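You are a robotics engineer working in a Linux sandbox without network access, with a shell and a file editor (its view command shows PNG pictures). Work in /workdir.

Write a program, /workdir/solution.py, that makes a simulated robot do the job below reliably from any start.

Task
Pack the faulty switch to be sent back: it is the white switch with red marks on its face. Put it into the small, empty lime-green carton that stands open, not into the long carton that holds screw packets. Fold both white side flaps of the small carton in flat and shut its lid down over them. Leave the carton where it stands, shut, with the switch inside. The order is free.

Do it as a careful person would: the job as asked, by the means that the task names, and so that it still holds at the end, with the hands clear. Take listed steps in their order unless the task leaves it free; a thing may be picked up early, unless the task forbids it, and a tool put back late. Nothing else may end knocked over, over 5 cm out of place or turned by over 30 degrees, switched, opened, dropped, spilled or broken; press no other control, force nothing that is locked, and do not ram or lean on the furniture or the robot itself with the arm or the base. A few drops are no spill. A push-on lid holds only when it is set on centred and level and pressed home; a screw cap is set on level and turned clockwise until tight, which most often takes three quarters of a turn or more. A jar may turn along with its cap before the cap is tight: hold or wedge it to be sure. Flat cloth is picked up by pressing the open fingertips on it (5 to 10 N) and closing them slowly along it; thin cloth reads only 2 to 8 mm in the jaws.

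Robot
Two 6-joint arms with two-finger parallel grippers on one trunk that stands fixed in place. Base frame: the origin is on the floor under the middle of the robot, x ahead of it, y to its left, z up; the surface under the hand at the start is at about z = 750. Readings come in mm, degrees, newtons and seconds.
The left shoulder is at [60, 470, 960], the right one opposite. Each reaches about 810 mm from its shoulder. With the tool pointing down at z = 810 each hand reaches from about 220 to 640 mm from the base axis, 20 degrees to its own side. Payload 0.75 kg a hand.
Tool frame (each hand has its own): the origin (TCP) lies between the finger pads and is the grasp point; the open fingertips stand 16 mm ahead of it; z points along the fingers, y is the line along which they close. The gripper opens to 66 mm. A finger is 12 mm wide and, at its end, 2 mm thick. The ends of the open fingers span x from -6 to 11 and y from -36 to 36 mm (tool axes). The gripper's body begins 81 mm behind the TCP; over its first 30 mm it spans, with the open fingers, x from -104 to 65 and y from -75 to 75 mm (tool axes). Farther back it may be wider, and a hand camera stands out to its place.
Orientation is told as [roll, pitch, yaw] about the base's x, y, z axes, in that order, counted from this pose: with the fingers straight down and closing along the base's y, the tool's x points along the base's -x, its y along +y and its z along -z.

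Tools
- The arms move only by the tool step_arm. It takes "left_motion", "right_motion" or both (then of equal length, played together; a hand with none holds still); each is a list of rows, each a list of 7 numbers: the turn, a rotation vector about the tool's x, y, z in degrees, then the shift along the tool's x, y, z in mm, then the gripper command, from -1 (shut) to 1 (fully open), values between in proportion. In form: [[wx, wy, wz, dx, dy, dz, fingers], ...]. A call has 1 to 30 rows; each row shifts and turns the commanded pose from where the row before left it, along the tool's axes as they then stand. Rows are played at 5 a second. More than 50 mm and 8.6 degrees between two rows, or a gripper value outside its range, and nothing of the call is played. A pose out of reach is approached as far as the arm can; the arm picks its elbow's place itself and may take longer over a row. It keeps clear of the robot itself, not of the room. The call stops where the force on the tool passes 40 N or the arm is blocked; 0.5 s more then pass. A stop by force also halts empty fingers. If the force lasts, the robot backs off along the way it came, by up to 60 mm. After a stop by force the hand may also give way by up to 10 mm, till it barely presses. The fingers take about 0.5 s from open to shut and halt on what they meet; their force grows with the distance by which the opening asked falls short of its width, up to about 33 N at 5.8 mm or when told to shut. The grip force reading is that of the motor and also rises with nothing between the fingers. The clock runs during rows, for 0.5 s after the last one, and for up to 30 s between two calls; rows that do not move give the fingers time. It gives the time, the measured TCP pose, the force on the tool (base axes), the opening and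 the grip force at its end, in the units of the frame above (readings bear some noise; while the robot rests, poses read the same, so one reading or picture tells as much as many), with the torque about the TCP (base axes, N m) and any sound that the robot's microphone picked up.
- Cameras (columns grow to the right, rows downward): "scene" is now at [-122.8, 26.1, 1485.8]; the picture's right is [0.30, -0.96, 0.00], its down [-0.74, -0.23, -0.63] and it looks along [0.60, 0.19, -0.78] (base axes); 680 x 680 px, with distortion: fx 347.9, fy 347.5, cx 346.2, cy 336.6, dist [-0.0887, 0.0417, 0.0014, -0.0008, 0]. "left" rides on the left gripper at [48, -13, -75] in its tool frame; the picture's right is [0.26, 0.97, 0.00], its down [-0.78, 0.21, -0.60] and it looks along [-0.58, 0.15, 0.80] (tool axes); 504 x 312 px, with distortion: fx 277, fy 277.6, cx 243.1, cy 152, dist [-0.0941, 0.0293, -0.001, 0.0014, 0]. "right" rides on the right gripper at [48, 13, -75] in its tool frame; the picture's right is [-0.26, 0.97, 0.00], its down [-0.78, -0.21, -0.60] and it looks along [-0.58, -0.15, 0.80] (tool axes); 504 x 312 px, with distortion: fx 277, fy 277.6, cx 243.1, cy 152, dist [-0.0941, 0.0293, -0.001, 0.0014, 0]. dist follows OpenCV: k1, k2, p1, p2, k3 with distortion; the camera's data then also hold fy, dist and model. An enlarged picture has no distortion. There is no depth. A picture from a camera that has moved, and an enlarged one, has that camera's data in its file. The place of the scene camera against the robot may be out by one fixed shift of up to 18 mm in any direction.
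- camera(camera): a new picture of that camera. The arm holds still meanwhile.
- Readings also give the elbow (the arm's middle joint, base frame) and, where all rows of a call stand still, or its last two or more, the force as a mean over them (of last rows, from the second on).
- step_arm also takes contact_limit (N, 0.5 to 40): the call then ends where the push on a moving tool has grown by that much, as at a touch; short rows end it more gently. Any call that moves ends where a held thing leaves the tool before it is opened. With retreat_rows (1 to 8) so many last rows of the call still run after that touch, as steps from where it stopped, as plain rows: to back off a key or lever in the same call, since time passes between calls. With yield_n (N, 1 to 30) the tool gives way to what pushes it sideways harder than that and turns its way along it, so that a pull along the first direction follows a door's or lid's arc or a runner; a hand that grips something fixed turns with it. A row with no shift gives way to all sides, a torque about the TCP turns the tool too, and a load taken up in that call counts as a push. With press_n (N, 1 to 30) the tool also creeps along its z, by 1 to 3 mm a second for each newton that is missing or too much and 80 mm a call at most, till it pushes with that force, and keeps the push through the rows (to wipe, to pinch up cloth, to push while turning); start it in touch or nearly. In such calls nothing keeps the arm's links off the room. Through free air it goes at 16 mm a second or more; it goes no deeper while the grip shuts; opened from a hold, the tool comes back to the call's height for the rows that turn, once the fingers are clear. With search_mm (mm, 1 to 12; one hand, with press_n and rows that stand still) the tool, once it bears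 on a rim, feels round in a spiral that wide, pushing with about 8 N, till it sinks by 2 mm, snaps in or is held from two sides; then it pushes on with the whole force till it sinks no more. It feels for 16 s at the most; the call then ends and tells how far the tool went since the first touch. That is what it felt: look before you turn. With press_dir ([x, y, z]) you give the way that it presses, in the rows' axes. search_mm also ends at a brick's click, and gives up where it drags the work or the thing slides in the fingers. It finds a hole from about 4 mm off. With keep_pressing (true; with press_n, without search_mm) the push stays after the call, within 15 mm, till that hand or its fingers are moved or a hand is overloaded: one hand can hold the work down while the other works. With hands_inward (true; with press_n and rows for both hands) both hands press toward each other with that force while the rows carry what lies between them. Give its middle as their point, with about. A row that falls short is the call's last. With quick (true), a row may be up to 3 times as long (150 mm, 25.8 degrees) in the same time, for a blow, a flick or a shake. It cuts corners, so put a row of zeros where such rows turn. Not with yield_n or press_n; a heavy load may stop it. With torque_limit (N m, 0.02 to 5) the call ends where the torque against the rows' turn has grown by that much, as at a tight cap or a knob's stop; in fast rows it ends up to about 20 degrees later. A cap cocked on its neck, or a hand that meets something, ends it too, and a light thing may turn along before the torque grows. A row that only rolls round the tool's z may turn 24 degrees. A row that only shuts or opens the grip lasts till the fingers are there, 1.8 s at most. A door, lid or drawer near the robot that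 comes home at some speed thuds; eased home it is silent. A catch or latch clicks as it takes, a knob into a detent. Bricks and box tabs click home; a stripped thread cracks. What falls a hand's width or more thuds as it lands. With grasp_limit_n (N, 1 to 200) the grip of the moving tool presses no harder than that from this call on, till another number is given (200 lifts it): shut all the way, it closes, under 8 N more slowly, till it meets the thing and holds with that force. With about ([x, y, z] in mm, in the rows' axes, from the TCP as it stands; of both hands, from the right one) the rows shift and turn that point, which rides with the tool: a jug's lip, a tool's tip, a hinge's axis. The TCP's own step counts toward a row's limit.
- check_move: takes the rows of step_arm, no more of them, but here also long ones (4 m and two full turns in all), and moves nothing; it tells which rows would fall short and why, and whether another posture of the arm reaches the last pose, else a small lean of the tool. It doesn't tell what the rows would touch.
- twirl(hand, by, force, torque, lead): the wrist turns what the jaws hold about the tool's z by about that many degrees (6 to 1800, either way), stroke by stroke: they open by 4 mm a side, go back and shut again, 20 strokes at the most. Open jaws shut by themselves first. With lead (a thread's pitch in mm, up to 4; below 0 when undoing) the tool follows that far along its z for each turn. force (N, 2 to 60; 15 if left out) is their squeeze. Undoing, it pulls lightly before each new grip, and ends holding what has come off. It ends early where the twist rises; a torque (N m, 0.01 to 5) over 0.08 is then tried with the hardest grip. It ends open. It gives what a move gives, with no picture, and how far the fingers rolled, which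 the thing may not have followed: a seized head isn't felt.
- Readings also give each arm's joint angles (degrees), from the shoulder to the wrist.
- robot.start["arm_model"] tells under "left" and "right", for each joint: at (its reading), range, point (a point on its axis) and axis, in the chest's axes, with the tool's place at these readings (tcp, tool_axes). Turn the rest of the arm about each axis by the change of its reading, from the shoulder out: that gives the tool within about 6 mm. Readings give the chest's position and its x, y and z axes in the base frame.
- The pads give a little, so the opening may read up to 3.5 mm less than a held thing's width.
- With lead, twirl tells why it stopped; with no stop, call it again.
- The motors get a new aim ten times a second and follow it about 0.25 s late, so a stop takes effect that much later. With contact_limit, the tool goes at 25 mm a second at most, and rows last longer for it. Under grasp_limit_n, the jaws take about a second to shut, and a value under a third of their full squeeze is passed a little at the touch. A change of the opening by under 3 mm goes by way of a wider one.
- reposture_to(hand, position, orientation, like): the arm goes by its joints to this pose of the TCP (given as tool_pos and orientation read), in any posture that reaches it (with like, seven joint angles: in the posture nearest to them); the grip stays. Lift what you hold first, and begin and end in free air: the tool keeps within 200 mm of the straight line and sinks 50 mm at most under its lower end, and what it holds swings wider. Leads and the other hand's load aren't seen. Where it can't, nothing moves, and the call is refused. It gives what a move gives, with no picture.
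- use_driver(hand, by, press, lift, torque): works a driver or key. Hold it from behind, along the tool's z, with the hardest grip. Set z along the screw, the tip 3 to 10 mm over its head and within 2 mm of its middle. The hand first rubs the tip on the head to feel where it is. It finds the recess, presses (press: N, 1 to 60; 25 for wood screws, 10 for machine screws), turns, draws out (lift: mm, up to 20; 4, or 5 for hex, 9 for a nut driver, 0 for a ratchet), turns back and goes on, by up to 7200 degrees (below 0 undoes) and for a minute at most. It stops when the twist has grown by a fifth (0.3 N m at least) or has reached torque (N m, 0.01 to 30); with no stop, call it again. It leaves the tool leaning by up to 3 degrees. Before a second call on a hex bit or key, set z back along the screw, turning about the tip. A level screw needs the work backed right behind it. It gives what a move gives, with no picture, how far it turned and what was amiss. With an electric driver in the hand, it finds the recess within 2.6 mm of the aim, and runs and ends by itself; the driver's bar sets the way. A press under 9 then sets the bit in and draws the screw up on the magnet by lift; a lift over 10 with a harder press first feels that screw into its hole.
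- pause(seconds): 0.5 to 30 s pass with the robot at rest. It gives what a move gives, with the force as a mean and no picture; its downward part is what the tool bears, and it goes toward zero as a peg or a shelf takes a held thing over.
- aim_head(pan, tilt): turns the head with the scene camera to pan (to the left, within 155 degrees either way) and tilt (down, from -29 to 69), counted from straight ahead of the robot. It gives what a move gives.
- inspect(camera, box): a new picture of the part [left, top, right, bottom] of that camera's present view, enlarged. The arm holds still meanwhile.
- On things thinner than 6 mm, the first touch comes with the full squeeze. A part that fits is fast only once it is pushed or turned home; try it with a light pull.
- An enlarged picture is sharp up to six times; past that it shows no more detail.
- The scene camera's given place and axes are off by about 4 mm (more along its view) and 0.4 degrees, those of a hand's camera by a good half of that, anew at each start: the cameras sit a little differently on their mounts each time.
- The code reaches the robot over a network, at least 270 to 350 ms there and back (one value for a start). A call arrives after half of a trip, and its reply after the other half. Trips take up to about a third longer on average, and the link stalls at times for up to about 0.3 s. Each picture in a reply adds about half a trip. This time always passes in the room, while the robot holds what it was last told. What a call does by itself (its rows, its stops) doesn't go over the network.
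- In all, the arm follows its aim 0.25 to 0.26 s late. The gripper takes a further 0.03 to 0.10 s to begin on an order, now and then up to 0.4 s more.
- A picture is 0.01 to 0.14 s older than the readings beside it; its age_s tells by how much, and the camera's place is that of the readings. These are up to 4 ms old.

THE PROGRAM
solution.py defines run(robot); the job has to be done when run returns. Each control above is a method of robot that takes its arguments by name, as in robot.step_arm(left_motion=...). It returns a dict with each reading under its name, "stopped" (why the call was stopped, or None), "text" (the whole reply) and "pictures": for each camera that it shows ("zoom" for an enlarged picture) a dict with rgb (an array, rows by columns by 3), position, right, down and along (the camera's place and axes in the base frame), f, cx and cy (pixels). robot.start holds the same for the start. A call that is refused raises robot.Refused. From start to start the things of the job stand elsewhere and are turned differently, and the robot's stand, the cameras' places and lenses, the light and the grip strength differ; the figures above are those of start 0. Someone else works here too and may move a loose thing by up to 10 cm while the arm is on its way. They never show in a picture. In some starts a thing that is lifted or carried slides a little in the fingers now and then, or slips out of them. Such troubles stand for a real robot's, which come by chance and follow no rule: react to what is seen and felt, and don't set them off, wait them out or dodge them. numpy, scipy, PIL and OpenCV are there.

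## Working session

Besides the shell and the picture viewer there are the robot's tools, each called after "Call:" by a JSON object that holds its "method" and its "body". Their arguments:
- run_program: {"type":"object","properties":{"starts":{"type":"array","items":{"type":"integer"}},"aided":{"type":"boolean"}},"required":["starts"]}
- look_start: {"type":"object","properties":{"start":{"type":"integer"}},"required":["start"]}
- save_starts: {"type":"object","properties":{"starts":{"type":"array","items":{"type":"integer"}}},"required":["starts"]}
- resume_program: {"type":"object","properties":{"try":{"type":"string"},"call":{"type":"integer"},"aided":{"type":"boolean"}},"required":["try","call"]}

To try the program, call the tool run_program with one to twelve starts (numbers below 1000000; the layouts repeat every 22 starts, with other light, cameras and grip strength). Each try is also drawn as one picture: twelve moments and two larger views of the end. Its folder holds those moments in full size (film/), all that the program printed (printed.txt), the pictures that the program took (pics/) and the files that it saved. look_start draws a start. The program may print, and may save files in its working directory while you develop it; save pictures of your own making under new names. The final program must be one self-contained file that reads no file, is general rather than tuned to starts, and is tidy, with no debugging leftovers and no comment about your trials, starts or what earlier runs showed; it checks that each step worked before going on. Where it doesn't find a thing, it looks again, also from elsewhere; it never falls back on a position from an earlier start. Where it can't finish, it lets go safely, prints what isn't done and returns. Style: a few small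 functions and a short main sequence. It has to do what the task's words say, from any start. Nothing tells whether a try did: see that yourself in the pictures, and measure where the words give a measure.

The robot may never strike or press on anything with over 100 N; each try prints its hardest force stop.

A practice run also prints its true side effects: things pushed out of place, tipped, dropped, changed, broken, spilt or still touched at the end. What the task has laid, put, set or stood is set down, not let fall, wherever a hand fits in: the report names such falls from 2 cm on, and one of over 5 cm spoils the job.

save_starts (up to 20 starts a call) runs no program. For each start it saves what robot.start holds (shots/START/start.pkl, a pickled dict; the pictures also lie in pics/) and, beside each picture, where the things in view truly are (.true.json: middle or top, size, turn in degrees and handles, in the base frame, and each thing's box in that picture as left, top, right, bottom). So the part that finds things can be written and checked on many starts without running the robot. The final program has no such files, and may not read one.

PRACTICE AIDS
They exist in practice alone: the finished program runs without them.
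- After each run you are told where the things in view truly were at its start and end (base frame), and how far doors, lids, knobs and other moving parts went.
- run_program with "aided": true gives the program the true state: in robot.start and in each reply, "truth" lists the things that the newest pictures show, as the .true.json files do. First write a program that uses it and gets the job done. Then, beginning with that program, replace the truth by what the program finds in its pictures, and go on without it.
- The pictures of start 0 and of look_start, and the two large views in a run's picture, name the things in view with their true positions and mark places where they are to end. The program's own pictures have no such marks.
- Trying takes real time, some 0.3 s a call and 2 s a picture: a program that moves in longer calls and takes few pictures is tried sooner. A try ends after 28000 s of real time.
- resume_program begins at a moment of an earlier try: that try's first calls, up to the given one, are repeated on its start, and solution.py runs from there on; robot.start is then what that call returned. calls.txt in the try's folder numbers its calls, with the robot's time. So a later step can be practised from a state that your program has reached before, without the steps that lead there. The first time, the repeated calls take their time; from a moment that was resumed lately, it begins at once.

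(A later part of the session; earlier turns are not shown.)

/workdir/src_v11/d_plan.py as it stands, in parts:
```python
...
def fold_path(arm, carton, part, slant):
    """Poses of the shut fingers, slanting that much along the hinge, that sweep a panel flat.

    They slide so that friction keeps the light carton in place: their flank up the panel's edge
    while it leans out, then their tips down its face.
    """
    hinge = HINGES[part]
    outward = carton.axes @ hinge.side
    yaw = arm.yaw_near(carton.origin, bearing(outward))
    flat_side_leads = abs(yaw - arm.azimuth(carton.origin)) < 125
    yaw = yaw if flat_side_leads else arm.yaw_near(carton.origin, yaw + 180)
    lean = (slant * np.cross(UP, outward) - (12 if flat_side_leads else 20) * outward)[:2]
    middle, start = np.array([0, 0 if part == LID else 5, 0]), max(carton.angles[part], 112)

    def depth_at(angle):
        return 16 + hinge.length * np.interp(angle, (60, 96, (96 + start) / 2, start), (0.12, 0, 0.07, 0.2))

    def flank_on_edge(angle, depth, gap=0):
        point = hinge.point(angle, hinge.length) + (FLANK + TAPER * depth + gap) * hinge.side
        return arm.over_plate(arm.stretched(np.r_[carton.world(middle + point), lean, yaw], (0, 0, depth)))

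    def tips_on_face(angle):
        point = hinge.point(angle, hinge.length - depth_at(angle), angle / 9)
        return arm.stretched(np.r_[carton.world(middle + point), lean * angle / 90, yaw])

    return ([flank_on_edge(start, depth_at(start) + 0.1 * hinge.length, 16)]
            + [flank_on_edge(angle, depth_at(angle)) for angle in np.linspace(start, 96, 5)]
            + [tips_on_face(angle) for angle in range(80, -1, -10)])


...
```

```bash
cd /workdir && sed -n 85,135p runs/044_start713714/log.txt | cut -c1-190; echo; grep -n "^play" runs/044_start88155/log.txt | tail -62 | cut -c1-170 | awk 'NR>18'
```

```text
play r 168.4 rise<travel [310 -44 966   0   1  13] err [ 1.6  0.3 -4.2] Fz -7.2 gap 0.0   T [372 -38 782] 12 0 [-0 130.2 130.6] sw [372 -42 760] 103 0
play r 172.5 travel<park [ 348 -472 1062    0    1    0] err [-2.5 -2.   2.1] Fz -7.7 gap 0.0   T [372 -38 782] 12 0 [-0 130.2 130.6] sw [372 -42 760] 103 0
fit 17 230.13032532632172 [362.5 -37.1 749.8] 12.3 [ -0.  130.  131.2] [ 228.  228.  212.  186.  194.   94.  228.  230.  228.  230.  212.  199.  186.  196.  195.  195.   97. -158.]
fit 18 229.66929283629662 [362.6 -37.1 749.8] 12.4 [ -0.  130.  131.2] [230. 153. 145. 162. 215. 222. 230. 228. 153. 155. 146. 146. 165. 169. 216. 216. 220. 219.]
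play l 184.6 travel<fold [527  21 896  12 -26  13] err [-0.8 -0.9 -3.5] Fz -1.8 gap 0.0   T [372 -38 782] 12 0 [-0 130.2 130.6] sw [372 -42 760] 103 0
play l 185.8 travel<fold [526  23 891  12 -26  12] err [-1.8  0.3 -8.3] Fz -0.3 gap 0.0   T [372 -38 782] 12 0 [-0 130.2 130.6] sw [372 -42 760] 103 0
play l 187.1 travel<fold [527  23 889  12 -26  13] err [ -0.7   1.  -10.4] Fz -1.8 gap 0.0   T [372 -38 782] 12 0 [-0 130.2 130.6] sw [372 -42 760] 103 0
play l 188.3 travel<fold [528  21 899  12 -26  12] err [ 0.  -1.2 -0.7] Fz -7.3 gap 0.0   T [372 -38 782] 12 0 [-0 130.2 130.6] sw [372 -42 760] 103 0
fit 19 226.78817207879877 [362.4 -37.1 749.8] 12.3 [  0.  130.  131.3] [225. 227. 226.]
play l 191.6 fold<persist [541 -10 832  12 -26  13] err [-2.   0.8 -2.9] Fz 2.9 gap 0.0   T [365 -41 783] 12 0 [-0 140.7 130.6] sw [365 -45 760] 103 0
play l 193.4 fold<persist [516 -11 852   8 -23  12] err [ 3.4 -1.5  2.5] Fz -5.5 gap 0.0   T [359 -42 782] 12 0 [-0 136.2 130.6] sw [359 -46 760] 103 0
play l 195.3 fold<persist [487 -12 867   4 -20  12] err [ 0.7 -0.2  1.5] Fz -7.9 gap 0.0   T [358 -42 782] 13 0 [-0 110 130.7] sw [358 -46 760] 104 0
play l 197.2 fold<persist [456 -14 870   1 -16  12] err [ 1.1 -2.1  7.2] Fz -5.4 gap 0.0   T [358 -42 782] 13 0 [-0 85.8 130.7] sw [358 -46 760] 104 0
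play l 199.0 fold<persist [434 -18 851   2 -12  12] err [-0.4 -2.1 -1.1] Fz 4.1 gap 0.0   T [358 -42 782] 13 0 [-0 50.9 130.7] sw [358 -46 760] 104 0
play l 200.9 fold<persist [420 -17 831   2  -8  12] err [ 0.1  2.  -4.5] Fz -1.2 gap 0.0   T [358 -42 782] 13 0 [-0 13.4 130.7] sw [358 -46 760] 104 0
play l 202.3 fold<persist [417 -20 822   3  -6  12] err [ 1.5 -0.1 -0.6] Fz 4.9 gap 0.0  thud T [358 -43 782] 13 0 [-0 -0 130.8] sw [358 -47 760] 104 0
play l 203.3 fold<persist [416 -22 826   4  -6  12] err [ 1.3 -1.9  2.3] Fz -2.6 gap 0.0   T [358 -43 782] 12 0 [-0 -0 130.9] sw [358 -47 760] 103 0
play l 204.4 press<fold [416 -23 827   5  -6  12] err [ 1.6 -2.2  5.6] Fz -2.4 gap 0.0   T [358 -43 782] 12 0 [-0 -0 130.9] sw [358 -47 760] 103 0
play l 205.5 press<fold [415 -22 823   5  -6  12] err [ 0.9 -1.3  4.2] Fz -2.3 gap 0.0   T [358 -43 782] 12 0 [-0 -0 130.9] sw [358 -47 760] 103 0
play l 206.8 press<fold [415 -22 822   4  -6  12] err [ 0.9 -1.7  5.7] Fz 6.9 gap 0.0   T [359 -43 782] 12 0 [-0 -0 130.9] sw [358 -48 760] 103 0
play l 207.8 press<fold [416 -23 822   4  -6  12] err [ 1.  -2.   8.1] Fz 4.0 gap 0.0   T [359 -44 782] 12 0 [-0 -0 130.9] sw [359 -48 760] 103 0
play l 208.9 press<fold [416 -23 822   4  -5  12] err [ 1.4 -2.4 10.7] Fz 5.5 gap 0.0   T [359 -44 782] 12 0 [-0 -0 130.9] sw [359 -48 760] 103 0
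play l 209.9 press<fold [417 -24 821   4  -6  12] err [ 2.  -3.3 12.7] Fz 17.7 gap 0.0   T [359 -44 782] 12 0 [-0 -0 130.9] sw [359 -48 760] 103 0
play l 210.9 press<fold [417 -24 826   5  -7  12] err [ 0.1 -0.6  3.2] Fz -2.6 gap 0.0   T [360 -44 782] 12 0 [-0 -0 130.9] sw [359 -49 760] 103 0
play l 213.4 rise<travel [403  -6 974   8 -10  12] err [-0.6  1.4  3.5] Fz 7.3 gap 0.0   T [360 -44 782] 12 0 [-0 -0 131] sw [359 -49 760] 103 0
play l 217.8 travel<park [ 347  469 1064    1   -1    0] err [-3.2 -0.7  4.3] Fz -6.2 gap 0.0   T [360 -44 782] 12 0 [-0 -0 131] sw [359 -49 760] 103 0
fit 20 250.03477789122485 [350.2 -43.5 750. ] 12.1 [ -0.   -0.  131.5] [249. 249. 236. 139. 140. 136. 250. 250. 250. 250. 235. 236. 176. 169. 134. 133. 144. 131.]
fit 21 248.3433778442722 [350.2 -43.5 749.9] 12.1 [ -0.   -0.  131.7] [ 248. -486. -444. -263.  -59.   66.  246.  247.  -inf  -inf -444. -453. -262. -261.  -59. -189. -180. -172.]
play l 226.1 travel<fold [309 141 928   5 -20 -78] err [-2.1  0.4  3.9] Fz 6.6 gap 0.0   T [360 -44 782] 12 0 [-0 -0 131] sw [359 -49 760] 103 0
play l 227.4 travel<fold [307 141 922   4 -19 -78] err [-4.2  0.9 -2.4] Fz -1.6 gap 0.0   T [360 -44 782] 12 0 [-0 -0 131] sw [359 -49 760] 103 0
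play l 228.7 travel<fold [311 142 922   4 -19 -78] err [ 0.   1.7 -2. ] Fz -1.8 gap 0.0   T [360 -44 782] 12 0 [-0 -0 131] sw [359 -49 760] 103 0
fit 22 252.78091742876677 [350.2 -43.5 749.9] 12.1 [ -0.   -0.  131.7] [251. 251. 253.]
play l 231.6 fold<persist [316 117 859   4 -19 -78] err [-0.  -0.3 -0.2] Fz 3.0 gap 0.0   T [360 -44 782] 12 0 [-0 -0 131] sw [359 -49 760] 103 0
play l 233.5 fold<persist [320  98 880   4 -19 -78] err [-0.1  1.6 -1.2] Fz -0.8 gap 0.0   T [360 -45 782] 12 0 [-0 -0 124.6] sw [359 -49 760] 103 0
play l 235.3 fold<persist [325  75 906   4 -19 -78] err [-0.2  1.  -1.6] Fz -0.7 gap 0.0   T [360 -45 782] 12 0 [-0 -0 112.7] sw [359 -50 760] 103 0
play l 237.2 fold<persist [331  45 923   4 -19 -78] err [-0.3  0.7 -0.5] Fz -2.3 gap 0.0   T [360 -46 782] 12 0 [-0 -0 98.2] sw [360 -50 760] 103 0
play l 239.1 fold<persist [340   7 919   4 -17 -78] err [ 0.5 -0.7 -0.5] Fz -2.2 gap 0.0   T [360 -46 782] 12 0 [-0 -0 77.4] sw [360 -50 760] 103 0
play l 240.9 fold<persist [345 -18 904   3 -14 -78] err [-0.1  0.5 -0.8] Fz -3.2 gap 0.0   T [360 -46 782] 12 0 [-0 -0 59.2] sw [360 -50 760] 103 0
play l 242.8 fold<persist [350 -43 887   2 -10 -78] err [ 0.2 -0.1 -1. ] Fz -3.7 gap 0.0   T [360 -46 782] 12 0 [-0 -0 40.9] sw [360 -50 760] 103 0
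play l 244.7 fold<persist [356 -64 865   3 -10 -78] err [ 1.5 -2.2 -0.5] Fz -2.9 gap 0.0   T [360 -46 782] 12 0 [-0 -0 23.3] sw [360 -50 760] 103 0
play l 246.6 fold<persist [357 -74 840   4 -10 -78] err [ 0.5 -1.6  1.6] Fz 5.2 gap 0.0   T [360 -46 782] 12 0 [-0 -0 7.8] sw [360 -50 760] 103 0
play l 247.6 fold<persist [357 -75 832   5 -10 -78] err [-0.1 -0.9 -0.7] Fz -0.7 gap 0.0   T [360 -46 782] 12 0 [-0 -0 2.6] sw [360 -50 760] 103 0
play l 248.9 fold<persist [360 -79 830   6 -11 -78] err [ 2.8 -2.9  4.7] Fz 1.4 gap 0.0   T [361 -47 782] 12 0 [-0 -0 1.1] sw [360 -51 760] 103 0
play l 249.9 press<fold [358 -76 827   5 -10 -78] err [0.6 0.1 4.5] Fz 11.4 gap 0.0   T [359 -43 782] 12 0 [-0 -0 -0] sw [358 -47 760] 103 0
play l 251.0 press<fold [358 -76 827   5 -10 -78] err [ 0.7 -0.2  7. ] Fz 9.7 gap 0.0   T [359 -43 782] 12 0 [0 0 -0] sw [359 -48 760] 103 0
play l 252.0 press<fold [359 -78 828   6 -10 -78] err [ 1.7 -1.9  9.8] Fz 12.4 gap 0.0   T [360 -45 782] 12 0 [-0 -0 -0] sw [359 -49 760] 103 0
play l 253.1 press<fold [359 -79 827   6 -11 -78] err [ 2.2 -3.1 12. ] Fz 17.3 gap 0.0   T [360 -46 782] 12 0 [-0 -0 -0] sw [360 -50 760] 103 0
play l 254.1 press<fold [360 -80 827   6 -11 -78] err [ 2.4 -3.5 14.6] Fz 15.0 gap 0.0   T [360 -47 782] 12 0 [-0 -0 -0] sw [360 -51 760] 103 0
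play l 255.2 press<fold [360 -80 827   6 -11 -78] err [ 2.9 -4.2 17. ] Fz 19.6 gap 0.0   T [361 -47 782] 12 0 [-0 -0 -0] sw [360 -51 760] 103 0
play l 256.2 press<fold [358 -77 828   6 -10 -78] err [-1.9  3.7 -1.3] Fz 1.1 gap 0.0   T [359 -45 782] 13 0 [0.1 0.1 -0] sw [359 -49 760] 104 0
play l 258.7 rise<travel [343 -48 956   6 -10 -78] err [ -1.2   3.5 -14.1] Fz 5.1 gap 0.0   T [355 -39 782] 13 0 [0.1 0.1 -0] sw [355 -43 760] 104 0

89:play r 186.1 travel<fold [ 430 -123  896   -5   19  104] err [-2.  -2.2 -0.8] Fz 1.2 gap 0.0   T [376 62 782] -76 0 [-0 130.2 130.5] sw [371 60 760] -166 0
90:play r 187.3 travel<fold [ 433 -119  899   -5   20  103] err [0.5 1.2 2. ] Fz 0.4 gap 0.0   T [376 62 782] -76 0 [-0 130.2 130.5] sw [371 60 760] -166 0
92:play r 190.3 fold<persist [428 -94 834  -4  20 103] err [1.  3.4 2.2] Fz 6.5 gap 0.0   T [376 62 782] -76 0 [-0 130.2 130.5] sw [371 60 760] -166 0
93:play r 192.1 fold<persist [421 -71 854  -5  19 103] err [0.2 0.1 0.7] Fz -6.4 gap 0.0   T [376 62 782] -76 0 [-0 118.1 130.5] sw [371 60 760] -166 0
94:play r 194.0 fold<persist [415 -49 866  -4  19 103] err [ 0.1 -0.2 -1.3] Fz -2.0 gap 0.0   T [376 62 782] -76 0 [-0 97.5 130.5] sw [371 60 760] -166 0
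95:play r 196.0 fold<persist [411 -26 861  -4  15 103] err [ 1.  -1.1 -0.4] Fz -1.6 gap 0.0   T [376 62 782] -76 0 [-0 72.5 130.6] sw [371 60 760] -166 0
96:play r 197.8 fold<persist [405  -6 848  -2  10 103] err [ 0.1 -0.1 -0.7] Fz -1.5 gap 0.0   T [376 62 782] -76 0 [-0 45 130.6] sw [371 60 760] -166 0
97:play r 199.6 fold<persist [402   8 831  -1   4 103] err [-0.1  0.2 -0.1] Fz -2.5 gap 0.0   T [376 62 782] -76 0 [-0 19.1 130.6] sw [371 60 760] -166 0
98:play r 200.8 fold<persist [402  10 822  -1   2 104] err [ 0.2  0.1 -0.1] Fz -0.8 gap 0.0   T [376 62 782] -76 0 [-0 8.6 130.6] sw [371 60 760] -166 0
99:play r 201.8 fold<persist [401  11 823   0   0 103] err [-0.1  0.5 -0.7] Fz -2.1 gap 0.0   T [376 62 782] -76 0 [-0 8.3 130.6] sw [371 60 760] -166 0
100:play r 202.8 press<fold [401  12 820   0   0 104] err [ 0.2  0.7 -0.6] Fz -2.0 gap 0.0   T [376 62 782] -76 0 [-0 6.1 130.6] sw [371 60 760] -166 0
101:play r 203.8 press<fold [401  12 821   0   0 103] err [0.1 1.5 2.5] Fz 0.2 gap 0.0   T [376 62 782] -76 0 [-0 6 130.6] sw [371 60 760] -166 0
102:play r 204.9 press<fold [402  13 820   0   0 103] err [0.9 2.  4. ] Fz 1.3 gap 0.0   T [376 62 782] -76 0 [-0 5.4 130.6] sw [371 60 760] -166 0
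103:play r 205.9 press<fold [403  14 820   0   0 103] err [1.6 3.  6.2] Fz 2.3 gap 0.0   T [376 62 782] -76 0 [-0 5.2 130.7] sw [371 60 760] -166 0
104:play r 206.9 press<fold [403  14 817   0   1 103] err [1.6 3.1 6.3] Fz 4.4 gap 0.0   T [376 62 782] -76 0 [-0 2.6 130.7] sw [371 60 760] -166 0
105:play r 207.9 press<fold [403  14 814   1   1 103] err [1.6 3.  6. ] Fz 12.3 gap 0.0  thud T [376 62 782] -76 0 [-0 -0 130.7] sw [371 60 760] -166 0
106:play r 208.9 press<fold [403  14 815   1   1 103] err [1.7 3.1 8.6] Fz 6.1 gap 0.0   T [376 62 782] -76 0 [-0 -0 130.7] sw [371 60 760] -166 0
107:play r 209.9 press<fold [402  14 816   0   0 103] err [-0.5 -0.5 -0.1] Fz -0.3 gap 0.0   T [376 62 782] -76 0 [-0 -0 130.7] sw [371 60 760] -166 0
108:play r 212.3 rise<travel [401  15 961   5   7 104] err [-0.2  2.1 -8.8] Fz 8.6 gap 0.0   T [376 62 782] -76 0 [-0 -0 130.7] sw [371 60 760] -166 0
109:play r 216.8 travel<park [ 347 -469 1060    1    1    0] err [-2.8  0.5 -0.4] Fz -10.1 gap 0.0   T [376 62 782] -76 0 [-0 -0 130.7] sw [371 60 760] -166 0
112:play l 226.4 travel<fold [560 109 925  -5 -23  13] err [-1.5 -1.3 -3.1] Fz 3.4 gap 0.0   T [376 62 782] -76 0 [-0 -0 130.7] sw [371 60 760] -166 0
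113:play l 227.6 travel<fold [560 109 923  -5 -24  14] err [-1.1 -1.8 -5. ] Fz -4.7 gap 0.0   T [376 62 782] -76 0 [-0 -0 130.7] sw [371 60 760] -166 0
114:play l 228.8 travel<fold [561 110 922  -5 -24  14] err [-0.4 -0.8 -6.2] Fz 3.9 gap 0.0   T [376 62 782] -76 0 [-0 -0 130.7] sw [371 60 760] -166 0
115:play l 230.1 travel<fold [560 111 920  -5 -24  14] err [-0.8  0.1 -7.9] Fz 3.3 gap 0.0   T [376 62 782] -76 0 [-0 -0 130.7] sw [371 60 760] -166 0
117:play l 232.9 fold<persist [555  82 866  -6 -23  14] err [ 2.7 -2.3  3.5] Fz 0.5 gap 0.0   T [376 62 782] -76 0 [-0 -0 130.7] sw [371 60 760] -166 0
118:play l 234.7 fold<persist [526  85 886  -7 -22  13] err [-0.6  1.2 -1.1] Fz 0.5 gap 0.0   T [371 61 782] -75 0 [-0 -0 122.3] sw [367 59 760] -165 0
119:play l 236.6 fold<persist [498  83 912  -7 -22  13] err [-0.2  0.9 -0.2] Fz 1.4 gap 0.0   T [371 62 782] -75 0 [-0 -0 108.9] sw [367 60 760] -165 0
120:play l 238.4 fold<persist [469  78 927  -7 -22  13] err [0.  1.  0.8] Fz 2.0 gap 0.0   T [371 62 782] -75 0 [-0 -0 94.9] sw [367 60 760] -165 0
121:play l 240.2 fold<persist [436  76 920  -6 -20  13] err [0.5 1.  1.3] Fz 1.9 gap 0.0   T [371 62 782] -75 0 [-0 -0 78.2] sw [367 60 760] -165 0
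122:play l 242.0 fold<persist [408  69 906  -5 -16  14] err [-0.3  0.2  1.1] Fz -1.0 gap 0.0   T [371 62 782] -75 0 [-0 -0 60.7] sw [367 60 760] -165 0
123:play l 243.8 fold<persist [385  63 888  -4 -12  14] err [0.3 0.1 0.2] Fz 6.0 gap 0.0   T [371 62 782] -75 0 [-0 -0 43.8] sw [367 60 760] -165 0
124:play l 245.7 fold<persist [365  59 865  -3  -7  13] err [-0.3  0.4 -0.5] Fz 5.9 gap 0.0   T [371 62 782] -75 0 [-0 -0 26.9] sw [367 60 760] -165 0
125:play l 247.5 fold<persist [355  54 840  -1  -3  13] err [ 0.4 -1.6  1.7] Fz 1.9 gap 0.0   T [371 62 782] -75 0 [-0 -0 11.9] sw [367 60 760] -165 0
126:play l 248.5 fold<persist [354  55 833  -1  -2  13] err [ 0.3 -0.2  0.4] Fz -0.3 gap 0.0   T [371 62 782] -75 0 [-0 -0 8.3] sw [367 60 760] -165 0
127:play l 249.8 fold<persist [353  55 825   0   0  13] err [ 1.3  0.4 -0. ] Fz 0.4 gap 0.0   T [371 62 782] -75 0 [-0 -0 3.7] sw [367 60 760] -165 0
128:play l 250.8 press<fold [352  56 821   0   0  13] err [ 0.5  1.5 -1.4] Fz 4.3 gap 0.0   T [371 62 782] -75 0 [-0 -0 1.7] sw [367 60 760] -165 0
129:play l 251.8 press<fold [352  56 820   0   0  13] err [ 0.2  0.9 -0. ] Fz 4.8 gap 0.0   T [371 62 782] -75 0 [-0 -0 1.1] sw [367 60 760] -165 0
130:play l 252.8 press<fold [352  56 819   0   0  13] err [0.2 0.7 1.6] Fz 8.8 gap 0.0   T [371 61 782] -75 0 [-0 -0 0.6] sw [367 59 760] -165 0
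131:play l 253.8 press<fold [352  55 819   0   0  13] err [0.3 0.6 3.3] Fz 9.4 gap 0.0   T [371 61 782] -75 0 [-0 -0 0.3] sw [367 59 760] -165 0
132:play l 254.9 press<fold [352  55 818   0   0  13] err [0.4 0.2 5.1] Fz 12.6 gap 0.0   T [371 61 782] -75 0 [-0 -0 -0] sw [367 59 760] -165 0
133:play l 255.9 press<fold [352  55 818   0   0  13] err [ 0.7 -0.3  7.5] Fz 16.2 gap 0.0   T [372 60 782] -75 0 [-0 -0 -0] sw [367 58 760] -165 0
134:play l 256.9 press<fold [351  56 818   0   0  13] err [-1.   1.8 -1.7] Fz 1.4 gap 0.0   T [371 62 782] -75 0 [0 0 -0] sw [366 60 760] -165 0
135:play l 259.3 rise<travel [351  55 970   0   0  13] err [-0.4 -0.6  0.5] Fz -8.5 gap 0.0   T [370 62 782] -75 0 [0 0 -0] sw [366 60 760] -165 0
136:play l 263.4 travel<park [ 348  469 1062    1   -1    0] err [-2.4 -1.4  1.7] Fz -9.1 gap 0.0   T [370 62 782] -75 0 [0 0 -0] sw [366 60 760] -165 0
```

```bash
cd /workdir && ls exp; sed -i 's/depth_at(start) + 0.1 \* hinge.length, 16)/depth_at(start) + 0.1 * hinge.length, 26)/' src/d_plan.py && grep -n "0.1 \* hinge.length" src/d_plan.py && ./build.sh
```

```text
dragfirst.py
drop.py
e1.py
e2.py
e3.py
e4.py
fold_only.py
grip.py
hem.py
lib0.py
moved.py
pushfirst.py
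177:    return ([flank_on_edge(start, depth_at(start) + 0.1 * hinge.length, 26)]
```

Call:
{"method": "run_program", "body": {"starts": [713714,88155,228751], "aided": true}}

```text
start 713714: the program ran to its end; ended at 268 s after 131 calls; force stops 0; side effects: none; picture: runs/045_start713714/film.png
truly, at the start (base frame, mm): red-crossed returned switch middle [372.0, -448.0, 758.0], turned 172.0 degrees; small lime carton middle [370.0, -39.0, 782.0], turned 12.0 degrees; small lime carton left flap middle [251.0, -58.0, 838.0], turned to 130.0 degrees (shut 0.0, open 175.0); small lime carton right flap middle [486.0, -7.0, 838.0], turned to 130.0 degrees (shut 0.0, open 175.0); small lime carton lid middle [347.0, 65.0, 870.0], turned to 130.2 degrees (shut 0.0, open 170.0); blue bottle cap middle [395.0, 191.0, 758.0], turned -90.0 degrees; clear wrapper middle [584.0, -125.0, 754.0], its own corners [[613.0, -182.0, 752.0], [630.0, -83.0, 752.0], [560.0, -67.0, 755.0], [535.0, -163.0, 752.0]], 98% lying open; piano switch rocker middle [372.0, -448.0, 769.0], turned to 0.0 degrees (shut 0.0, open 10.0); wrapped screw packet middle [666.0, -276.0, 757.0], its own corners [[684.0, -291.0, 757.0], [675.0, -254.0, 756.0], [647.0, -261.0, 757.0], [657.0, -298.0, 757.0]], 100% lying open; clear switch sleeve middle [674.0, -308.0, 761.0], its own corners [[710.0, -359.0, 762.0], [678.0, -244.0, 759.0], [639.0, -254.0, 759.0], [669.0, -370.0, 762.0]], 83% lying open; piano switch rocker middle [679.0, -327.0, 771.0], turned to 0.0 degrees (shut 0.0, open 10.0); wrapped screw packet middle [699.0, -195.0, 757.0], its own corners [[693.0, -172.0, 756.0], [678.0, -208.0, 756.0], [705.0, -219.0, 757.0], [718.0, -183.0, 757.0]], 100% lying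 open; wrapped piano switch middle [679.0, -327.0, 761.0], turned 105.0 degrees; clear switch sleeve middle [710.0, -164.0, 761.0], its own corners [[710.0, -102.0, 762.0], [670.0, -215.0, 759.0], [708.0, -229.0, 759.0], [750.0, -116.0, 762.0]], 84% lying open; piano switch rocker middle [717.0, -146.0, 771.0], turned to 0.0 degrees (shut 0.0, open 10.0); blanking plate middle [504.0, -526.0, 768.0], turned 180.0 degrees
truly, at the end (base frame, mm): red-crossed returned switch middle [370.0, -46.0, 760.0], turned 103.0 degrees; small lime carton middle [370.0, -43.0, 782.0], turned 12.0 degrees; small lime carton left flap middle [304.0, -50.0, 813.0], turned to -0.0 degrees (shut 0.0, open 175.0); small lime carton right flap middle [434.0, -22.0, 813.0], turned to -0.0 degrees (shut 0.0, open 175.0); small lime carton lid middle [372.0, -50.0, 815.0], turned to -0.0 degrees (shut 0.0, open 170.0); spare phone middle [364.0, -568.0, 755.0], turned -82.0 degrees; blanking plate middle [504.0, -526.0, 768.0], turned 180.0 degrees; blanking plate middle [568.0, -515.0, 782.0], turned -97.0 degrees; earbud case lid middle [449.0, -668.0, 774.0], turned to -0.0 degrees (shut 0.0, open 100.0); blanking plate middle [553.0, -523.0, 766.0], turned 37.0 degrees; blanking plate middle [556.0, -550.0, 765.0], turned -180.0 degrees; earbud case middle [449.0, -666.0, 760.0], turned -42.0 degrees; green bottle cap middle [541.0, -588.0, 762.0], turned -90.0 degrees; blanking plate middle [592.0, -511.0, 764.0], turned -96.0 degrees; fennel sachet middle [555.0, -589.0, 754.0], its own corners [[514.0, -554.0, 754.0], [514.0, -624.0, 754.0], [595.0, -624.0, 754.0], [595.0, -554.0, 754.0]], 100% lying open; blue bottle cap middle [395.0, 191.0, 758.0], turned -90.0 degrees
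truly, parts that move: small lime carton left flap turns from 0 (shut) to 175 (open) degrees: 130 at the start, -0 to 130.1 on the way, -0 at the end; small lime carton right flap turns from 0 (shut) to 175 (open) degrees: 130 at the start, -0 to 130.2 on the way, -0 at the end; small lime carton lid turns from 0 (shut) to 170 (open) degrees: 130.2 at the start, -0 to 130.8 on the way, -0 at the end; piano switch rocker turns from 0 (shut) to 10 (open) degrees: 0 at the start, 0 to 0 on the way, 0 at the end; piano switch rocker turns from 0 (shut) to 10 (open) degrees: 0 at the start, 0 to 0 on the way, 0 at the end; piano switch rocker turns from 0 (shut) to 10 (open) degrees: 0 at the start, 0 to 0 on the way, 0 at the end; piano switch rocker turns from 0 (shut) to 10 (open) degrees: 0 at the start, 0 to 0 on the way, 0 at the end; earbud case lid turns from 0 (shut) to 100 (open) degrees: -0 at the start, -0 to -0 on the way, -0 at the end
Done: the switch is in the carton, with the flaps folded in and the lid shut.

start 88155: the program ran to its end; ended at 262 s after 127 calls; force stops 0; side effects: none; picture: runs/045_start88155/film.png
truly, at the start (base frame, mm): red-crossed returned switch middle [438.0, -184.0, 758.0], turned -64.0 degrees; small lime carton middle [375.0, 59.0, 782.0], turned -76.0 degrees; small lime carton left flap middle [353.0, 177.0, 838.0], turned to 130.0 degrees (shut 0.0, open 175.0); small lime carton right flap middle [410.0, -56.0, 838.0], turned to 130.0 degrees (shut 0.0, open 175.0); small lime carton lid middle [478.0, 84.0, 870.0], turned to 130.2 degrees (shut 0.0, open 170.0); piano switch rocker middle [438.0, -184.0, 769.0], turned to 0.0 degrees (shut 0.0, open 10.0); green card scrap middle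 [510.0, -16.0, 753.0], its own corners [[481.0, 0.0, 753.0], [516.0, -48.0, 753.0], [539.0, -32.0, 752.0], [504.0, 16.0, 754.0]], 100% lying open; clear wrapper middle [534.0, -125.0, 754.0], its own corners [[563.0, -182.0, 752.0], [580.0, -83.0, 752.0], [510.0, -67.0, 755.0], [485.0, -163.0, 752.0]], 98% lying open; blue bottle cap middle [345.0, 389.0, 758.0], turned -90.0 degrees; clear wrapper middle [554.0, 167.0, 755.0], its own corners [[495.0, 186.0, 753.0], [565.0, 104.0, 753.0], [614.0, 150.0, 755.0], [546.0, 228.0, 757.0]], 98% lying open; clear wrapper middle [549.0, 264.0, 756.0], its own corners [[491.0, 238.0, 756.0], [597.0, 223.0, 753.0], [607.0, 289.0, 760.0], [502.0, 307.0, 753.0]], 100% lying open; piano switch rocker middle [659.0, -16.0, 771.0], turned to 0.0 degrees (shut 0.0, open 10.0); piano switch rocker middle [667.0, -146.0, 771.0], turned to 0.0 degrees (shut 0.0, open 10.0); clear switch sleeve middle [660.0, -164.0, 761.0], its own corners [[660.0, -102.0, 762.0], [620.0, -215.0, 759.0], [658.0, -229.0, 759.0], [700.0, -116.0, 762.0]], 84% lying open; wrapped screw packet middle [649.0, -195.0, 757.0], its own corners [[643.0, -172.0, 756.0], [628.0, -208.0, 756.0], [655.0, -219.0, 757.0], [668.0, -183.0, 757.0]], 100% lying open; wrapped piano switch middle [659.0, -16.0, 761.0], turned -35.0 degrees
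truly, at the end (base frame, mm): small lime carton middle [369.0, 54.0, 782.0], turned -75.0 degrees; small lime carton left flap middle [358.0, 120.0, 813.0], turned to -0.0 degrees (shut 0.0, open 175.0); small lime carton right flap middle [393.0, -8.0, 813.0], turned to 0.0 degrees (shut 0.0, open 175.0); small lime carton lid middle [362.0, 52.0, 815.0], turned to -0.0 degrees (shut 0.0, open 170.0); blue bottle cap middle [345.0, 389.0, 758.0], turned -90.0 degrees; blanking plate middle [454.0, -526.0, 768.0], turned 180.0 degrees; spare phone middle [314.0, -568.0, 755.0], turned -82.0 degrees; blanking plate middle [518.0, -515.0, 782.0], turned -97.0 degrees; blanking plate middle [503.0, -523.0, 766.0], turned 37.0 degrees; blanking plate middle [506.0, -550.0, 765.0], turned -180.0 degrees; earbud case lid middle [399.0, -668.0, 774.0], turned to -0.0 degrees (shut 0.0, open 100.0); green bottle cap middle [491.0, -588.0, 762.0], turned -90.0 degrees; blanking plate middle [542.0, -511.0, 764.0], turned -96.0 degrees; earbud case middle [399.0, -666.0, 760.0], turned -42.0 degrees; fennel sachet middle [505.0, -589.0, 754.0], its own corners [[464.0, -554.0, 754.0], [464.0, -624.0, 754.0], [545.0, -624.0, 754.0], [545.0, -554.0, 754.0]], 100% lying open; blanking plate middle [576.0, -539.0, 774.0], turned 152.0 degrees
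truly, parts that move: small lime carton left flap turns from 0 (shut) to 175 (open) degrees: 130 at the start, -0 to 130.1 on the way, -0 at the end; small lime carton right flap turns from 0 (shut) to 175 (open) degrees: 130 at the start, -0 to 130.2 on the way, 0 at the end; small lime carton lid turns from 0 (shut) to 170 (open) degrees: 130.2 at the start, -0 to 130.8 on the way, -0 at the end; piano switch rocker turns from 0 (shut) to 10 (open) degrees: 0 at the start, 0 to 0 on the way, 0 at the end; piano switch rocker turns from 0 (shut) to 10 (open) degrees: 0 at the start, 0 to 0 on the way, 0 at the end; piano switch rocker turns from 0 (shut) to 10 (open) degrees: 0 at the start, 0 to 0 on the way, 0 at the end; earbud case lid turns from 0 (shut) to 100 (open) degrees: -0 at the start, -0 to -0 on the way, -0 at the end; red tester power switch turns from -7 (shut) to 7 (open) degrees: -7 at the start, -7 to -7 on the way, -7 at the end
Done: the switch is in the carton, with the flaps folded in and the lid shut.

start 228751: the program ran to its end; ended at 275 s after 134 calls; force stops 1, the hardest at 40 N; side effects: none; picture: runs/045_start228751/film.png
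truly, at the start (base frame, mm): red-crossed returned switch middle [333.0, -470.0, 758.0], turned 74.0 degrees; small lime carton middle [308.0, -44.0, 782.0], turned -83.0 degrees; small lime carton left flap middle [301.0, 76.0, 838.0], turned to 130.0 degrees (shut 0.0, open 175.0); small lime carton right flap middle [329.0, -162.0, 838.0], turned to 130.0 degrees (shut 0.0, open 175.0); small lime carton lid middle [414.0, -31.0, 870.0], turned to 130.2 degrees (shut 0.0, open 170.0); blue bottle cap middle [295.0, 170.0, 758.0], turned -90.0 degrees; clear wrapper middle [548.0, 61.0, 755.0], its own corners [[502.0, 36.0, 752.0], [576.0, 18.0, 764.0], [595.0, 82.0, 752.0], [517.0, 105.0, 754.0]], 95% lying open; clear wrapper middle [484.0, -125.0, 754.0], its own corners [[513.0, -182.0, 752.0], [530.0, -83.0, 752.0], [460.0, -67.0, 755.0], [435.0, -163.0, 752.0]], 98% lying open; clear wrapper middle [504.0, 167.0, 755.0], its own corners [[445.0, 186.0, 753.0], [515.0, 104.0, 753.0], [564.0, 150.0, 755.0], [496.0, 228.0, 757.0]], 98% lying open; piano switch rocker middle [609.0, -16.0, 771.0], turned to 0.0 degrees (shut 0.0, open 10.0); wrapped piano switch middle [609.0, -16.0, 761.0], turned -35.0 degrees; clear switch sleeve middle [625.0, -27.0, 761.0], its own corners [[564.0, -11.0, 762.0], [662.0, -79.0, 757.0], [686.0, -45.0, 757.0], [589.0, 24.0, 762.0]], 85% lying open; clear wrapper middle [499.0, 264.0, 756.0], its own corners [[441.0, 238.0, 756.0], [547.0, 223.0, 753.0], [557.0, 289.0, 760.0], [452.0, 307.0, 753.0]], 100% lying open; piano switch rocker middle [617.0, -146.0, 771.0], turned to 0.0 degrees (shut 0.0, open 10.0); clear wrapper middle [622.0, 168.0, 756.0], its own corners [[610.0, 110.0, 766.0], [684.0, 168.0, 759.0], [632.0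, 227.0, 753.0], [562.0, 170.0, 752.0]], 100% lying open; wrapped screw packet middle [652.0, -46.0, 756.0], its own corners [[628.0, -46.0, 756.0], [659.0, -69.0, 756.0], [676.0, -46.0, 756.0], [644.0, -24.0, 757.0]], 100% lying open
truly, at the end (base frame, mm): red-crossed returned switch middle [300.0, -44.0, 760.0], turned -174.0 degrees; small lime carton middle [305.0, -42.0, 782.0], turned -84.0 degrees; small lime carton left flap middle [305.0, 25.0, 813.0], turned to 0.0 degrees (shut 0.0, open 175.0); small lime carton right flap middle [319.0, -107.0, 813.0], turned to 0.0 degrees (shut 0.0, open 175.0); small lime carton lid middle [298.0, -42.0, 815.0], turned to -0.0 degrees (shut 0.0, open 170.0); blanking plate middle [404.0, -526.0, 768.0], turned 180.0 degrees; blanking plate middle [468.0, -515.0, 782.0], turned -97.0 degrees; blanking plate middle [453.0, -523.0, 766.0], turned 37.0 degrees; blanking plate middle [456.0, -550.0, 765.0], turned -180.0 degrees; blanking plate middle [492.0, -511.0, 764.0], turned -96.0 degrees; spare phone middle [264.0, -568.0, 755.0], turned -82.0 degrees; green bottle cap middle [441.0, -588.0, 762.0], turned -90.0 degrees; blanking plate middle [526.0, -539.0, 774.0], turned 152.0 degrees; fennel sachet middle [455.0, -589.0, 754.0], its own corners [[414.0, -554.0, 754.0], [414.0, -624.0, 754.0], [495.0, -624.0, 754.0], [495.0, -554.0, 754.0]], 100% lying open; earbud case lid middle [349.0, -668.0, 774.0], turned to -0.0 degrees (shut 0.0, open 100.0); socket insert middle [521.0, -528.0, 760.0], turned 7.0 degrees
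truly, parts that move: small lime carton left flap turns from 0 (shut) to 175 (open) degrees: 130 at the start, -0 to 130.1 on the way, 0 at the end; small lime carton right flap turns from 0 (shut) to 175 (open) degrees: 130 at the start, -0 to 130.2 on the way, 0 at the end; small lime carton lid turns from 0 (shut) to 170 (open) degrees: 130.2 at the start, -0 to 130.7 on the way, -0 at the end; piano switch rocker turns from 0 (shut) to 10 (open) degrees: 0 at the start, 0 to 0 on the way, 0 at the end; piano switch rocker turns from 0 (shut) to 10 (open) degrees: 0 at the start, 0 to 0 on the way, 0 at the end; piano switch rocker turns from 0 (shut) to 10 (open) degrees: 0 at the start, 0 to 0 on the way, 0 at the end; earbud case lid turns from 0 (shut) to 100 (open) degrees: -0 at the start, -0 to -0 on the way, -0 at the end; piano switch rocker turns from 0 (shut) to 10 (open) degrees: 0 at the start, 0 to 0 on the way, 0 at the end
Done: the switch is in the carton, with the flaps folded in and the lid shut.
```

```bash
cd /workdir && grep -n -i "stop" runs/045_start228751/log.txt runs/045_start228751/calls.txt | cut -c1-400; grep -n "^play" runs/045_start228751/log.txt | tail -32 | cut -c1-190
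```

```text
runs/045_start228751/log.txt:48:play r 100.9 grip<pick_up [ 328 -472  751   -1    0   73] err  Fz 0.6 gap 26.7 stopped in row 1 (right hand): the force on the tool passed its limit at 40 N (the readings are from after the stop); the commanded pose is now the measured one  T [308 -44 782] -83 0 [130 130 130.2] sw [330 -467 758] 75 0
105:play r 212.1 fold<persist [ 317 -107  823    0    2   96] err [ 0.9 -0.2  0.5] Fz 0.6 gap 0.0   T [308 -43 782] -83 0 [-0 10.8 130.6] sw [303 -46 760] -173 0
106:play r 213.2 fold<persist [ 316 -107  823    0    0   97] err [-0.3 -0.5 -0.6] Fz 1.1 gap 0.0   T [308 -43 782] -83 0 [-0 9.8 130.6] sw [303 -46 760] -173 0
107:play r 214.3 press<fold [ 316 -107  821    0    0   96] err [-0.  -0.3 -0.3] Fz 3.9 gap 0.0   T [308 -43 782] -83 0 [-0 7.6 130.6] sw [303 -46 760] -173 0
108:play r 215.3 press<fold [ 316 -106  819    0    0   97] err [-0.1  0.1  0.4] Fz 5.7 gap 0.0   T [308 -43 782] -83 0 [-0 4.6 130.7] sw [303 -46 760] -173 0
109:play r 216.4 press<fold [ 317 -108  815    0    0   97] err [ 0.4 -1.6 -0.7] Fz 4.7 gap 0.0  thud T [308 -43 782] -83 0 [-0 0.3 130.7] sw [303 -46 760] -173 0
110:play r 217.5 press<fold [ 317 -107  815    0    0   97] err [ 1.  -0.9  1.4] Fz 8.5 gap 0.0   T [308 -43 782] -83 0 [-0 -0 130.7] sw [303 -46 760] -173 0
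111:play r 218.5 press<fold [ 318 -107  815    0    0   97] err [ 1.2 -0.6  3.7] Fz 12.1 gap 0.0   T [308 -42 782] -83 0 [-0 -0 130.7] sw [303 -45 760] -173 0
112:play r 219.6 press<fold [ 318 -107  815    0    0   97] err [ 1.6 -0.2  6.1] Fz 16.6 gap 0.0   T [308 -42 782] -83 0 [-0 -0 130.7] sw [303 -45 760] -173 0
113:play r 220.7 press<fold [ 317 -107  815    0    0   97] err [-0.9 -0.6 -1.8] Fz -0.4 gap 0.0   T [308 -42 782] -83 0 [-0 -0 130.7] sw [303 -45 760] -173 0
114:play r 223.1 rise<travel [ 314 -106  964    0    0   97] err [-2.9  0.7 -6. ] Fz -8.7 gap 0.0   T [308 -42 782] -83 0 [-0 -0 130.7] sw [303 -45 760] -173 0
115:play r 227.0 travel<park [ 348 -468 1063    1    1    0] err [-2.5  1.9  3.5] Fz -9.6 gap 0.0   T [308 -42 782] -83 0 [-0 -0 130.7] sw [303 -45 760] -173 0
118:play r 238.3 travel<fold [498 -39 930  -6  26   7] err [ 1.7 -0.1  1. ] Fz -3.7 gap 0.0   T [308 -42 782] -83 0 [-0 -0 130.7] sw [303 -45 760] -173 0
120:play r 241.6 fold<persist [488  -8 864  -7  25   7] err [ 0.9 -0.2  0. ] Fz -0.7 gap 0.0   T [308 -42 782] -83 0 [-0 -0 130.7] sw [303 -45 760] -173 0
121:play r 243.5 fold<persist [454 -24 857 -14  18   7] err [ -2.8  -3.5 -17.8] Fz -5.6 gap 0.0   T [306 -43 782] -84 0 [-0 -0 124.5] sw [301 -46 760] -174 0
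122:play r 245.5 fold<persist [437 -25 894 -14  18   7] err [ 1.3  1.8 -4.1] Fz 1.9 gap 0.0   T [306 -43 782] -84 0 [-0 -0 119] sw [301 -46 760] -174 0
123:play r 247.4 fold<persist [410 -32 914 -14  19   6] err [ 2.1  1.5 -4.6] Fz 0.0 gap 0.0   T [305 -43 782] -84 0 [-0 -0 105.7] sw [300 -46 760] -174 0
124:play r 249.2 fold<persist [376 -41 921 -14  18   7] err [-1.  -0.  -2.4] Fz 1.3 gap 0.0   T [305 -43 782] -84 0 [-0 -0 89.6] sw [300 -46 760] -174 0
125:play r 251.1 fold<persist [346 -50 914 -11  15   7] err [ 0.  -2.4  0.5] Fz 0.6 gap 0.0   T [305 -43 782] -84 0 [-0 -0 72.3] sw [300 -46 760] -174 0
126:play r 253.0 fold<persist [319 -51 897  -9  12   6] err [-0.9  0.1 -1.4] Fz -0.4 gap 0.0   T [305 -43 782] -84 0 [-0 -0 54] sw [300 -46 760] -174 0
127:play r 254.9 fold<persist [297 -54 881  -6   8   7] err [ 0.  -0.7  0.6] Fz -1.4 gap 0.0   T [305 -43 782] -84 0 [-0 -0 38.1] sw [300 -46 760] -174 0
128:play r 256.9 fold<persist [281 -55 857  -4   5   6] err [ 0.1 -0.   2.1] Fz 5.0 gap 0.0   T [305 -43 782] -84 0 [-0 -0 22.4] sw [300 -46 760] -174 0
129:play r 258.6 fold<persist [274 -57 833  -2   2   6] err [ 0.1 -0.4 -0.3] Fz 5.7 gap 0.0   T [305 -43 782] -84 0 [-0 -0 8] sw [300 -46 760] -174 0
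130:play r 259.9 fold<persist [271 -59 823   0  -1   7] err [-1.5 -2.2 -2.3] Fz -0.9 gap 0.0   T [305 -43 782] -84 0 [-0 -0 2.5] sw [300 -46 760] -174 0
131:play r 261.0 press<fold [273 -58 822   0   0   7] err [ 0.5 -1.3 -0.3] Fz 3.9 gap 0.0   T [305 -43 782] -84 0 [-0 -0 2.3] sw [300 -46 760] -174 0
132:play r 262.0 press<fold [272 -57 820   0   0   7] err [ 0.1 -1.1 -0. ] Fz 4.9 gap 0.0   T [305 -43 782] -84 0 [-0 -0 1.1] sw [300 -46 760] -174 0
133:play r 263.1 press<fold [272 -56 819   0   0   7] err [ 0.2 -0.1  0.8] Fz 8.6 gap 0.0   T [305 -42 782] -84 0 [-0 -0 0.3] sw [300 -45 760] -174 0
134:play r 264.2 press<fold [272 -56 818   0   0   7] err [0.3 0.7 2.9] Fz 9.5 gap 0.0   T [305 -42 782] -84 0 [-0 -0 0.1] sw [300 -44 760] -174 0
135:play r 265.2 press<fold [273 -55 818   0   0   7] err [0.4 1.  5. ] Fz 16.3 gap 0.0   T [305 -41 782] -84 0 [-0 -0 -0] sw [300 -44 760] -174 0
136:play r 266.3 press<fold [273 -55 817   0   1   7] err [0.8 1.7 7.2] Fz 18.9 gap 0.0   T [306 -41 782] -84 0 [-0 -0 -0] sw [301 -44 760] -174 0
137:play r 267.6 press<fold [273 -54 818   0   1   6] err [ 0.   0.2 -1.8] Fz 3.1 gap 0.0   T [306 -41 782] -84 0 [0 0 -0] sw [301 -43 760] -174 0
138:play r 270.1 rise<travel [272 -57 966   0   0   6] err [-0.  -0.8 -4.3] Fz -8.3 gap 0.0   T [305 -42 782] -84 0 [0 0 -0] sw [300 -44 760] -174 0
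139:play r 274.2 travel<park [ 345 -466 1060    0    1    0] err [-5.   3.5 -0. ] Fz -9.2 gap 0.0   T [305 -42 782] -84 0 [0 0 -0] sw [300 -44 760] -174 0
```

```bash
cd /workdir && cat > /tmp/miss.py <<'E'
import glob,re,numpy as np
rows=[]
for f in sorted(glob.glob('runs/*/log.txt')):
    n=int(f.split('/')[1][:3]); 
    if n<20: continue
    s=int(f.split('start')[1].split('/')[0])
    best=(0,'')
    for l in open(f):
        if l.startswith('play') and 'fold<' in l and 'press' not in l and 'travel<' not in l:
            m=re.search(r'err \[([^\]]*)\]',l)
            e=np.linalg.norm([float(x) for x in m.group(1).split()])
            if e>best[0]: best=(e,l[:110].strip())
    rows.append((best[0],n,s,s%22,best[1]))
for r in sorted(rows,reverse=True)[:12]: print(round(r[0],1),*r[1:])
print(len(rows))
E
python3 /tmp/miss.py; for s in 713714 88155; do echo $s; grep "^play" runs/045_start$s/log.txt | grep -A4 "travel<fold" | grep " fold<" | cut -c1-160; done
```

```text
18.4 45 228751 17 play r 243.5 fold<persist [454 -24 857 -14  18   7] err [ -2.8  -3.5 -17.8] Fz -5.6 gap 0.0   T [306 -43 782]
15.1 24 104 16 play l 236.5 fold<persist [326  22 833  -1  14 -87] err [ -0.2   4.5 -14.4] Fz -2.5 gap 0.0
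14.2 22 89 1 play l 212.9 fold<persist [513  86 868  -9 -13  14] err [ -0.1   1.6 -14.1] Fz -3.2 gap 0.0
13.8 22 90 2 play r 114.6 fold<persist [321  17 834   5  -9 105] err [ -0.8  -3.7 -13.3] Fz -6.2 gap 0.0
12.4 45 88155 1 play l 232.9 fold<persist [534  79 862  -8 -21  13] err [ -0.9   1.1 -12.3] Fz -2.6 gap 0.0   T [370 53 782] -
12.1 45 713714 12 play l 192.0 fold<persist [515 -10 833   8 -23  12] err [ -0.9   0.6 -12.1] Fz -7.5 gap 0.0   T [368 -38 782]
11.9 26 150 18 play r 214.2 fold<persist [447  -1 838  -5  11 -48] err [ -0.3  -5.3 -10.7] Fz -7.4 gap 0.0
11.6 23 97 9 play l 245.4 fold<persist [448 115 868  -4  13 -75] err [ -0.9   0.7 -11.5] Fz 0.3 gap 0.0
11.3 22 91 3 play l 177.1 fold<persist [505  75 842  -6  -8  16] err [ -3.1   2.5 -10.6] Fz -2.6 gap 0.0
11.3 24 107 19 play l 165.1 fold<persist [490 -40 839   4 -23  33] err [ -2.2   3.2 -10.6] Fz -8.5 gap 0.0
10.8 23 99 11 play r 221.5 fold<persist [ 466 -163  870  -13   -1    1] err [ -0.5   0.1 -10.8] Fz -2.3 gap 0.0
10.5 31 7 7 play l 164.1 fold<make_room [447  51 843  -9  -8  32] err [-3.8  1.9 -9.6] Fz -3.2 gap 0.0   T [331 -34 782] 3
69
713714
play r 146.3 fold<persist [185 -72 848  21   4  12] err [ 2.9 -0.5  0.7] Fz 6.1 gap 0.0   T [370 -39 782] 12 0 [130.1 130.1 130.3] sw [369 -43 760] 103 0
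play r 148.2 fold<persist [218 -65 845  20   4  12] err [2.3 0.1 1.8] Fz -7.7 gap 0.0   T [370 -39 782] 12 0 [128.3 130.1 130.3] sw [369 -43 760] 103 0
play r 150.1 fold<persist [238 -60 862  19   4  13] err [ 0.2 -0.6 -2. ] Fz -6.4 gap 0.0   T [370 -39 782] 12 0 [109.1 130.1 130.3] sw [369 -43 760] 103 0
play r 151.9 fold<persist [262 -55 864  18   4  12] err [ 0.  -0.2 -0.3] Fz -0.6 gap 0.0   T [370 -39 782] 12 0 [86 130.1 130.3] sw [369 -43 760] 103 0
play l 190.0 fold<persist [551 -10 832  14 -27  12] err [-0.6 -0.2 -2.9] Fz 1.5 gap 0.0   T [369 -38 782] 12 0 [-0 130.2 130.5] sw [369 -42 760] 103 0
play l 192.0 fold<persist [515 -10 833   8 -23  12] err [ -0.9   0.6 -12.1] Fz -7.5 gap 0.0   T [368 -38 782] 12 0 [-0 110.5 130.6] sw [367 -42 760] 103 0
play l 193.9 fold<persist [491 -12 862   5 -21  12] err [ 1.9 -0.6 -1.6] Fz -4.1 gap 0.0   T [368 -38 782] 12 0 [-0 102.7 130.6] sw [367 -42 760] 103 0
play l 195.8 fold<persist [459 -12 866   1 -16  12] err [ 2.9 -1.2  2. ] Fz -6.2 gap 0.0   T [368 -38 782] 12 0 [-0 79.2 130.6] sw [367 -42 760] 103 0
play l 234.9 fold<persist [318 134 858   4 -19 -78] err [-3.   0.1 -1.1] Fz 3.3 gap 0.0   T [367 -37 782] 12 0 [-0 -0 130.8] sw [367 -41 760] 103 0
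play l 236.7 fold<persist [329 107 877   5 -19 -78] err [1.5 0.4 0.9] Fz -0.9 gap 0.0   T [368 -39 782] 12 0 [-0 -0 126.3] sw [368 -42 760] 103 0
play l 238.6 fold<persist [332  87 901   4 -20 -78] err [ 0.1  0.7 -1. ] Fz -1.4 gap 0.0   T [368 -39 782] 12 0 [-0 -0 115.6] sw [368 -43 760] 103 0
play l 240.5 fold<persist [338  58 921   4 -19 -78] err [ 0.2  0.3 -0.3] Fz -1.4 gap 0.0   T [368 -39 782] 12 0 [-0 -0 101.3] sw [368 -43 760] 103 0
88155
play l 150.3 fold<persist [346 224 833   5 -19 -77] err [-0.3  0.1  0.8] Fz 7.0 gap 0.0   T [374 52 782] -76 0 [130.1 130.1 130.3] sw [371 53 760] -167 0
play l 152.2 fold<persist [354 196 845   4 -19 -77] err [ 0.7 -0.3  1.3] Fz -8.4 gap 0.0   T [374 52 782] -76 0 [128 130.1 130.3] sw [371 53 760] -167 0
play l 154.0 fold<persist [358 176 864   5 -19 -77] err [-0.1  0.8  0.2] Fz -1.3 gap 0.0   T [374 52 782] -76 0 [109 130.1 130.3] sw [371 53 760] -167 0
play l 155.8 fold<persist [365 151 864   4 -17 -77] err [ 0.5  0.4 -0.3] Fz -0.7 gap 0.0   T [374 52 782] -76 0 [85.6 130.1 130.4] sw [371 53 760] -167 0
play r 190.8 fold<persist [ 427 -114  833   -5   19  104] err [-1.3  2.3  1.2] Fz 5.7 gap 0.0   T [374 53 782] -76 0 [-0 130.2 130.6] sw [370 54 760] -167 0
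play r 192.6 fold<persist [420 -85 849  -5  19 104] err [-0.  -0.6  0.3] Fz -6.2 gap 0.0   T [374 53 782] -76 0 [-0 123.5 130.6] sw [370 54 760] -167 0
play r 194.4 fold<persist [414 -62 866  -4  19 104] err [-0.6 -0.3  0. ] Fz -1.5 gap 0.0   T [374 53 782] -76 0 [-0 102.4 130.6] sw [370 54 760] -167 0
play r 196.2 fold<persist [410 -38 862  -4  16 103] err [ 0.4 -0.9 -0.2] Fz -1.5 gap 0.0   T [374 53 782] -76 0 [-0 79.1 130.6] sw [370 54 760] -167 0
play l 231.1 fold<persist [565  77 862  -4 -24  14] err [ 1.1 -0.2 -1.1] Fz 0.1 gap 0.0   T [374 54 782] -76 0 [-0 -0 130.8] sw [371 55 760] -167 0
play l 232.9 fold<persist [534  79 862  -8 -21  13] err [ -0.9   1.1 -12.3] Fz -2.6 gap 0.0   T [370 53 782] -75 0 [-0 -0 125.1] sw [366 54 760] -165 0
play l 234.7 fold<persist [509  77 901  -7 -22  14] err [-0.   0.9 -2.4] Fz 1.2 gap 0.0   T [369 53 782] -75 0 [-0 -0 114.7] sw [366 54 760] -165 0
play l 236.5 fold<persist [479  72 921  -7 -22  14] err [-0.4  0.3 -0.8] Fz 0.7 gap 0.0   T [369 53 782] -75 0 [-0 -0 100.6] sw [366 54 760] -165 0
```

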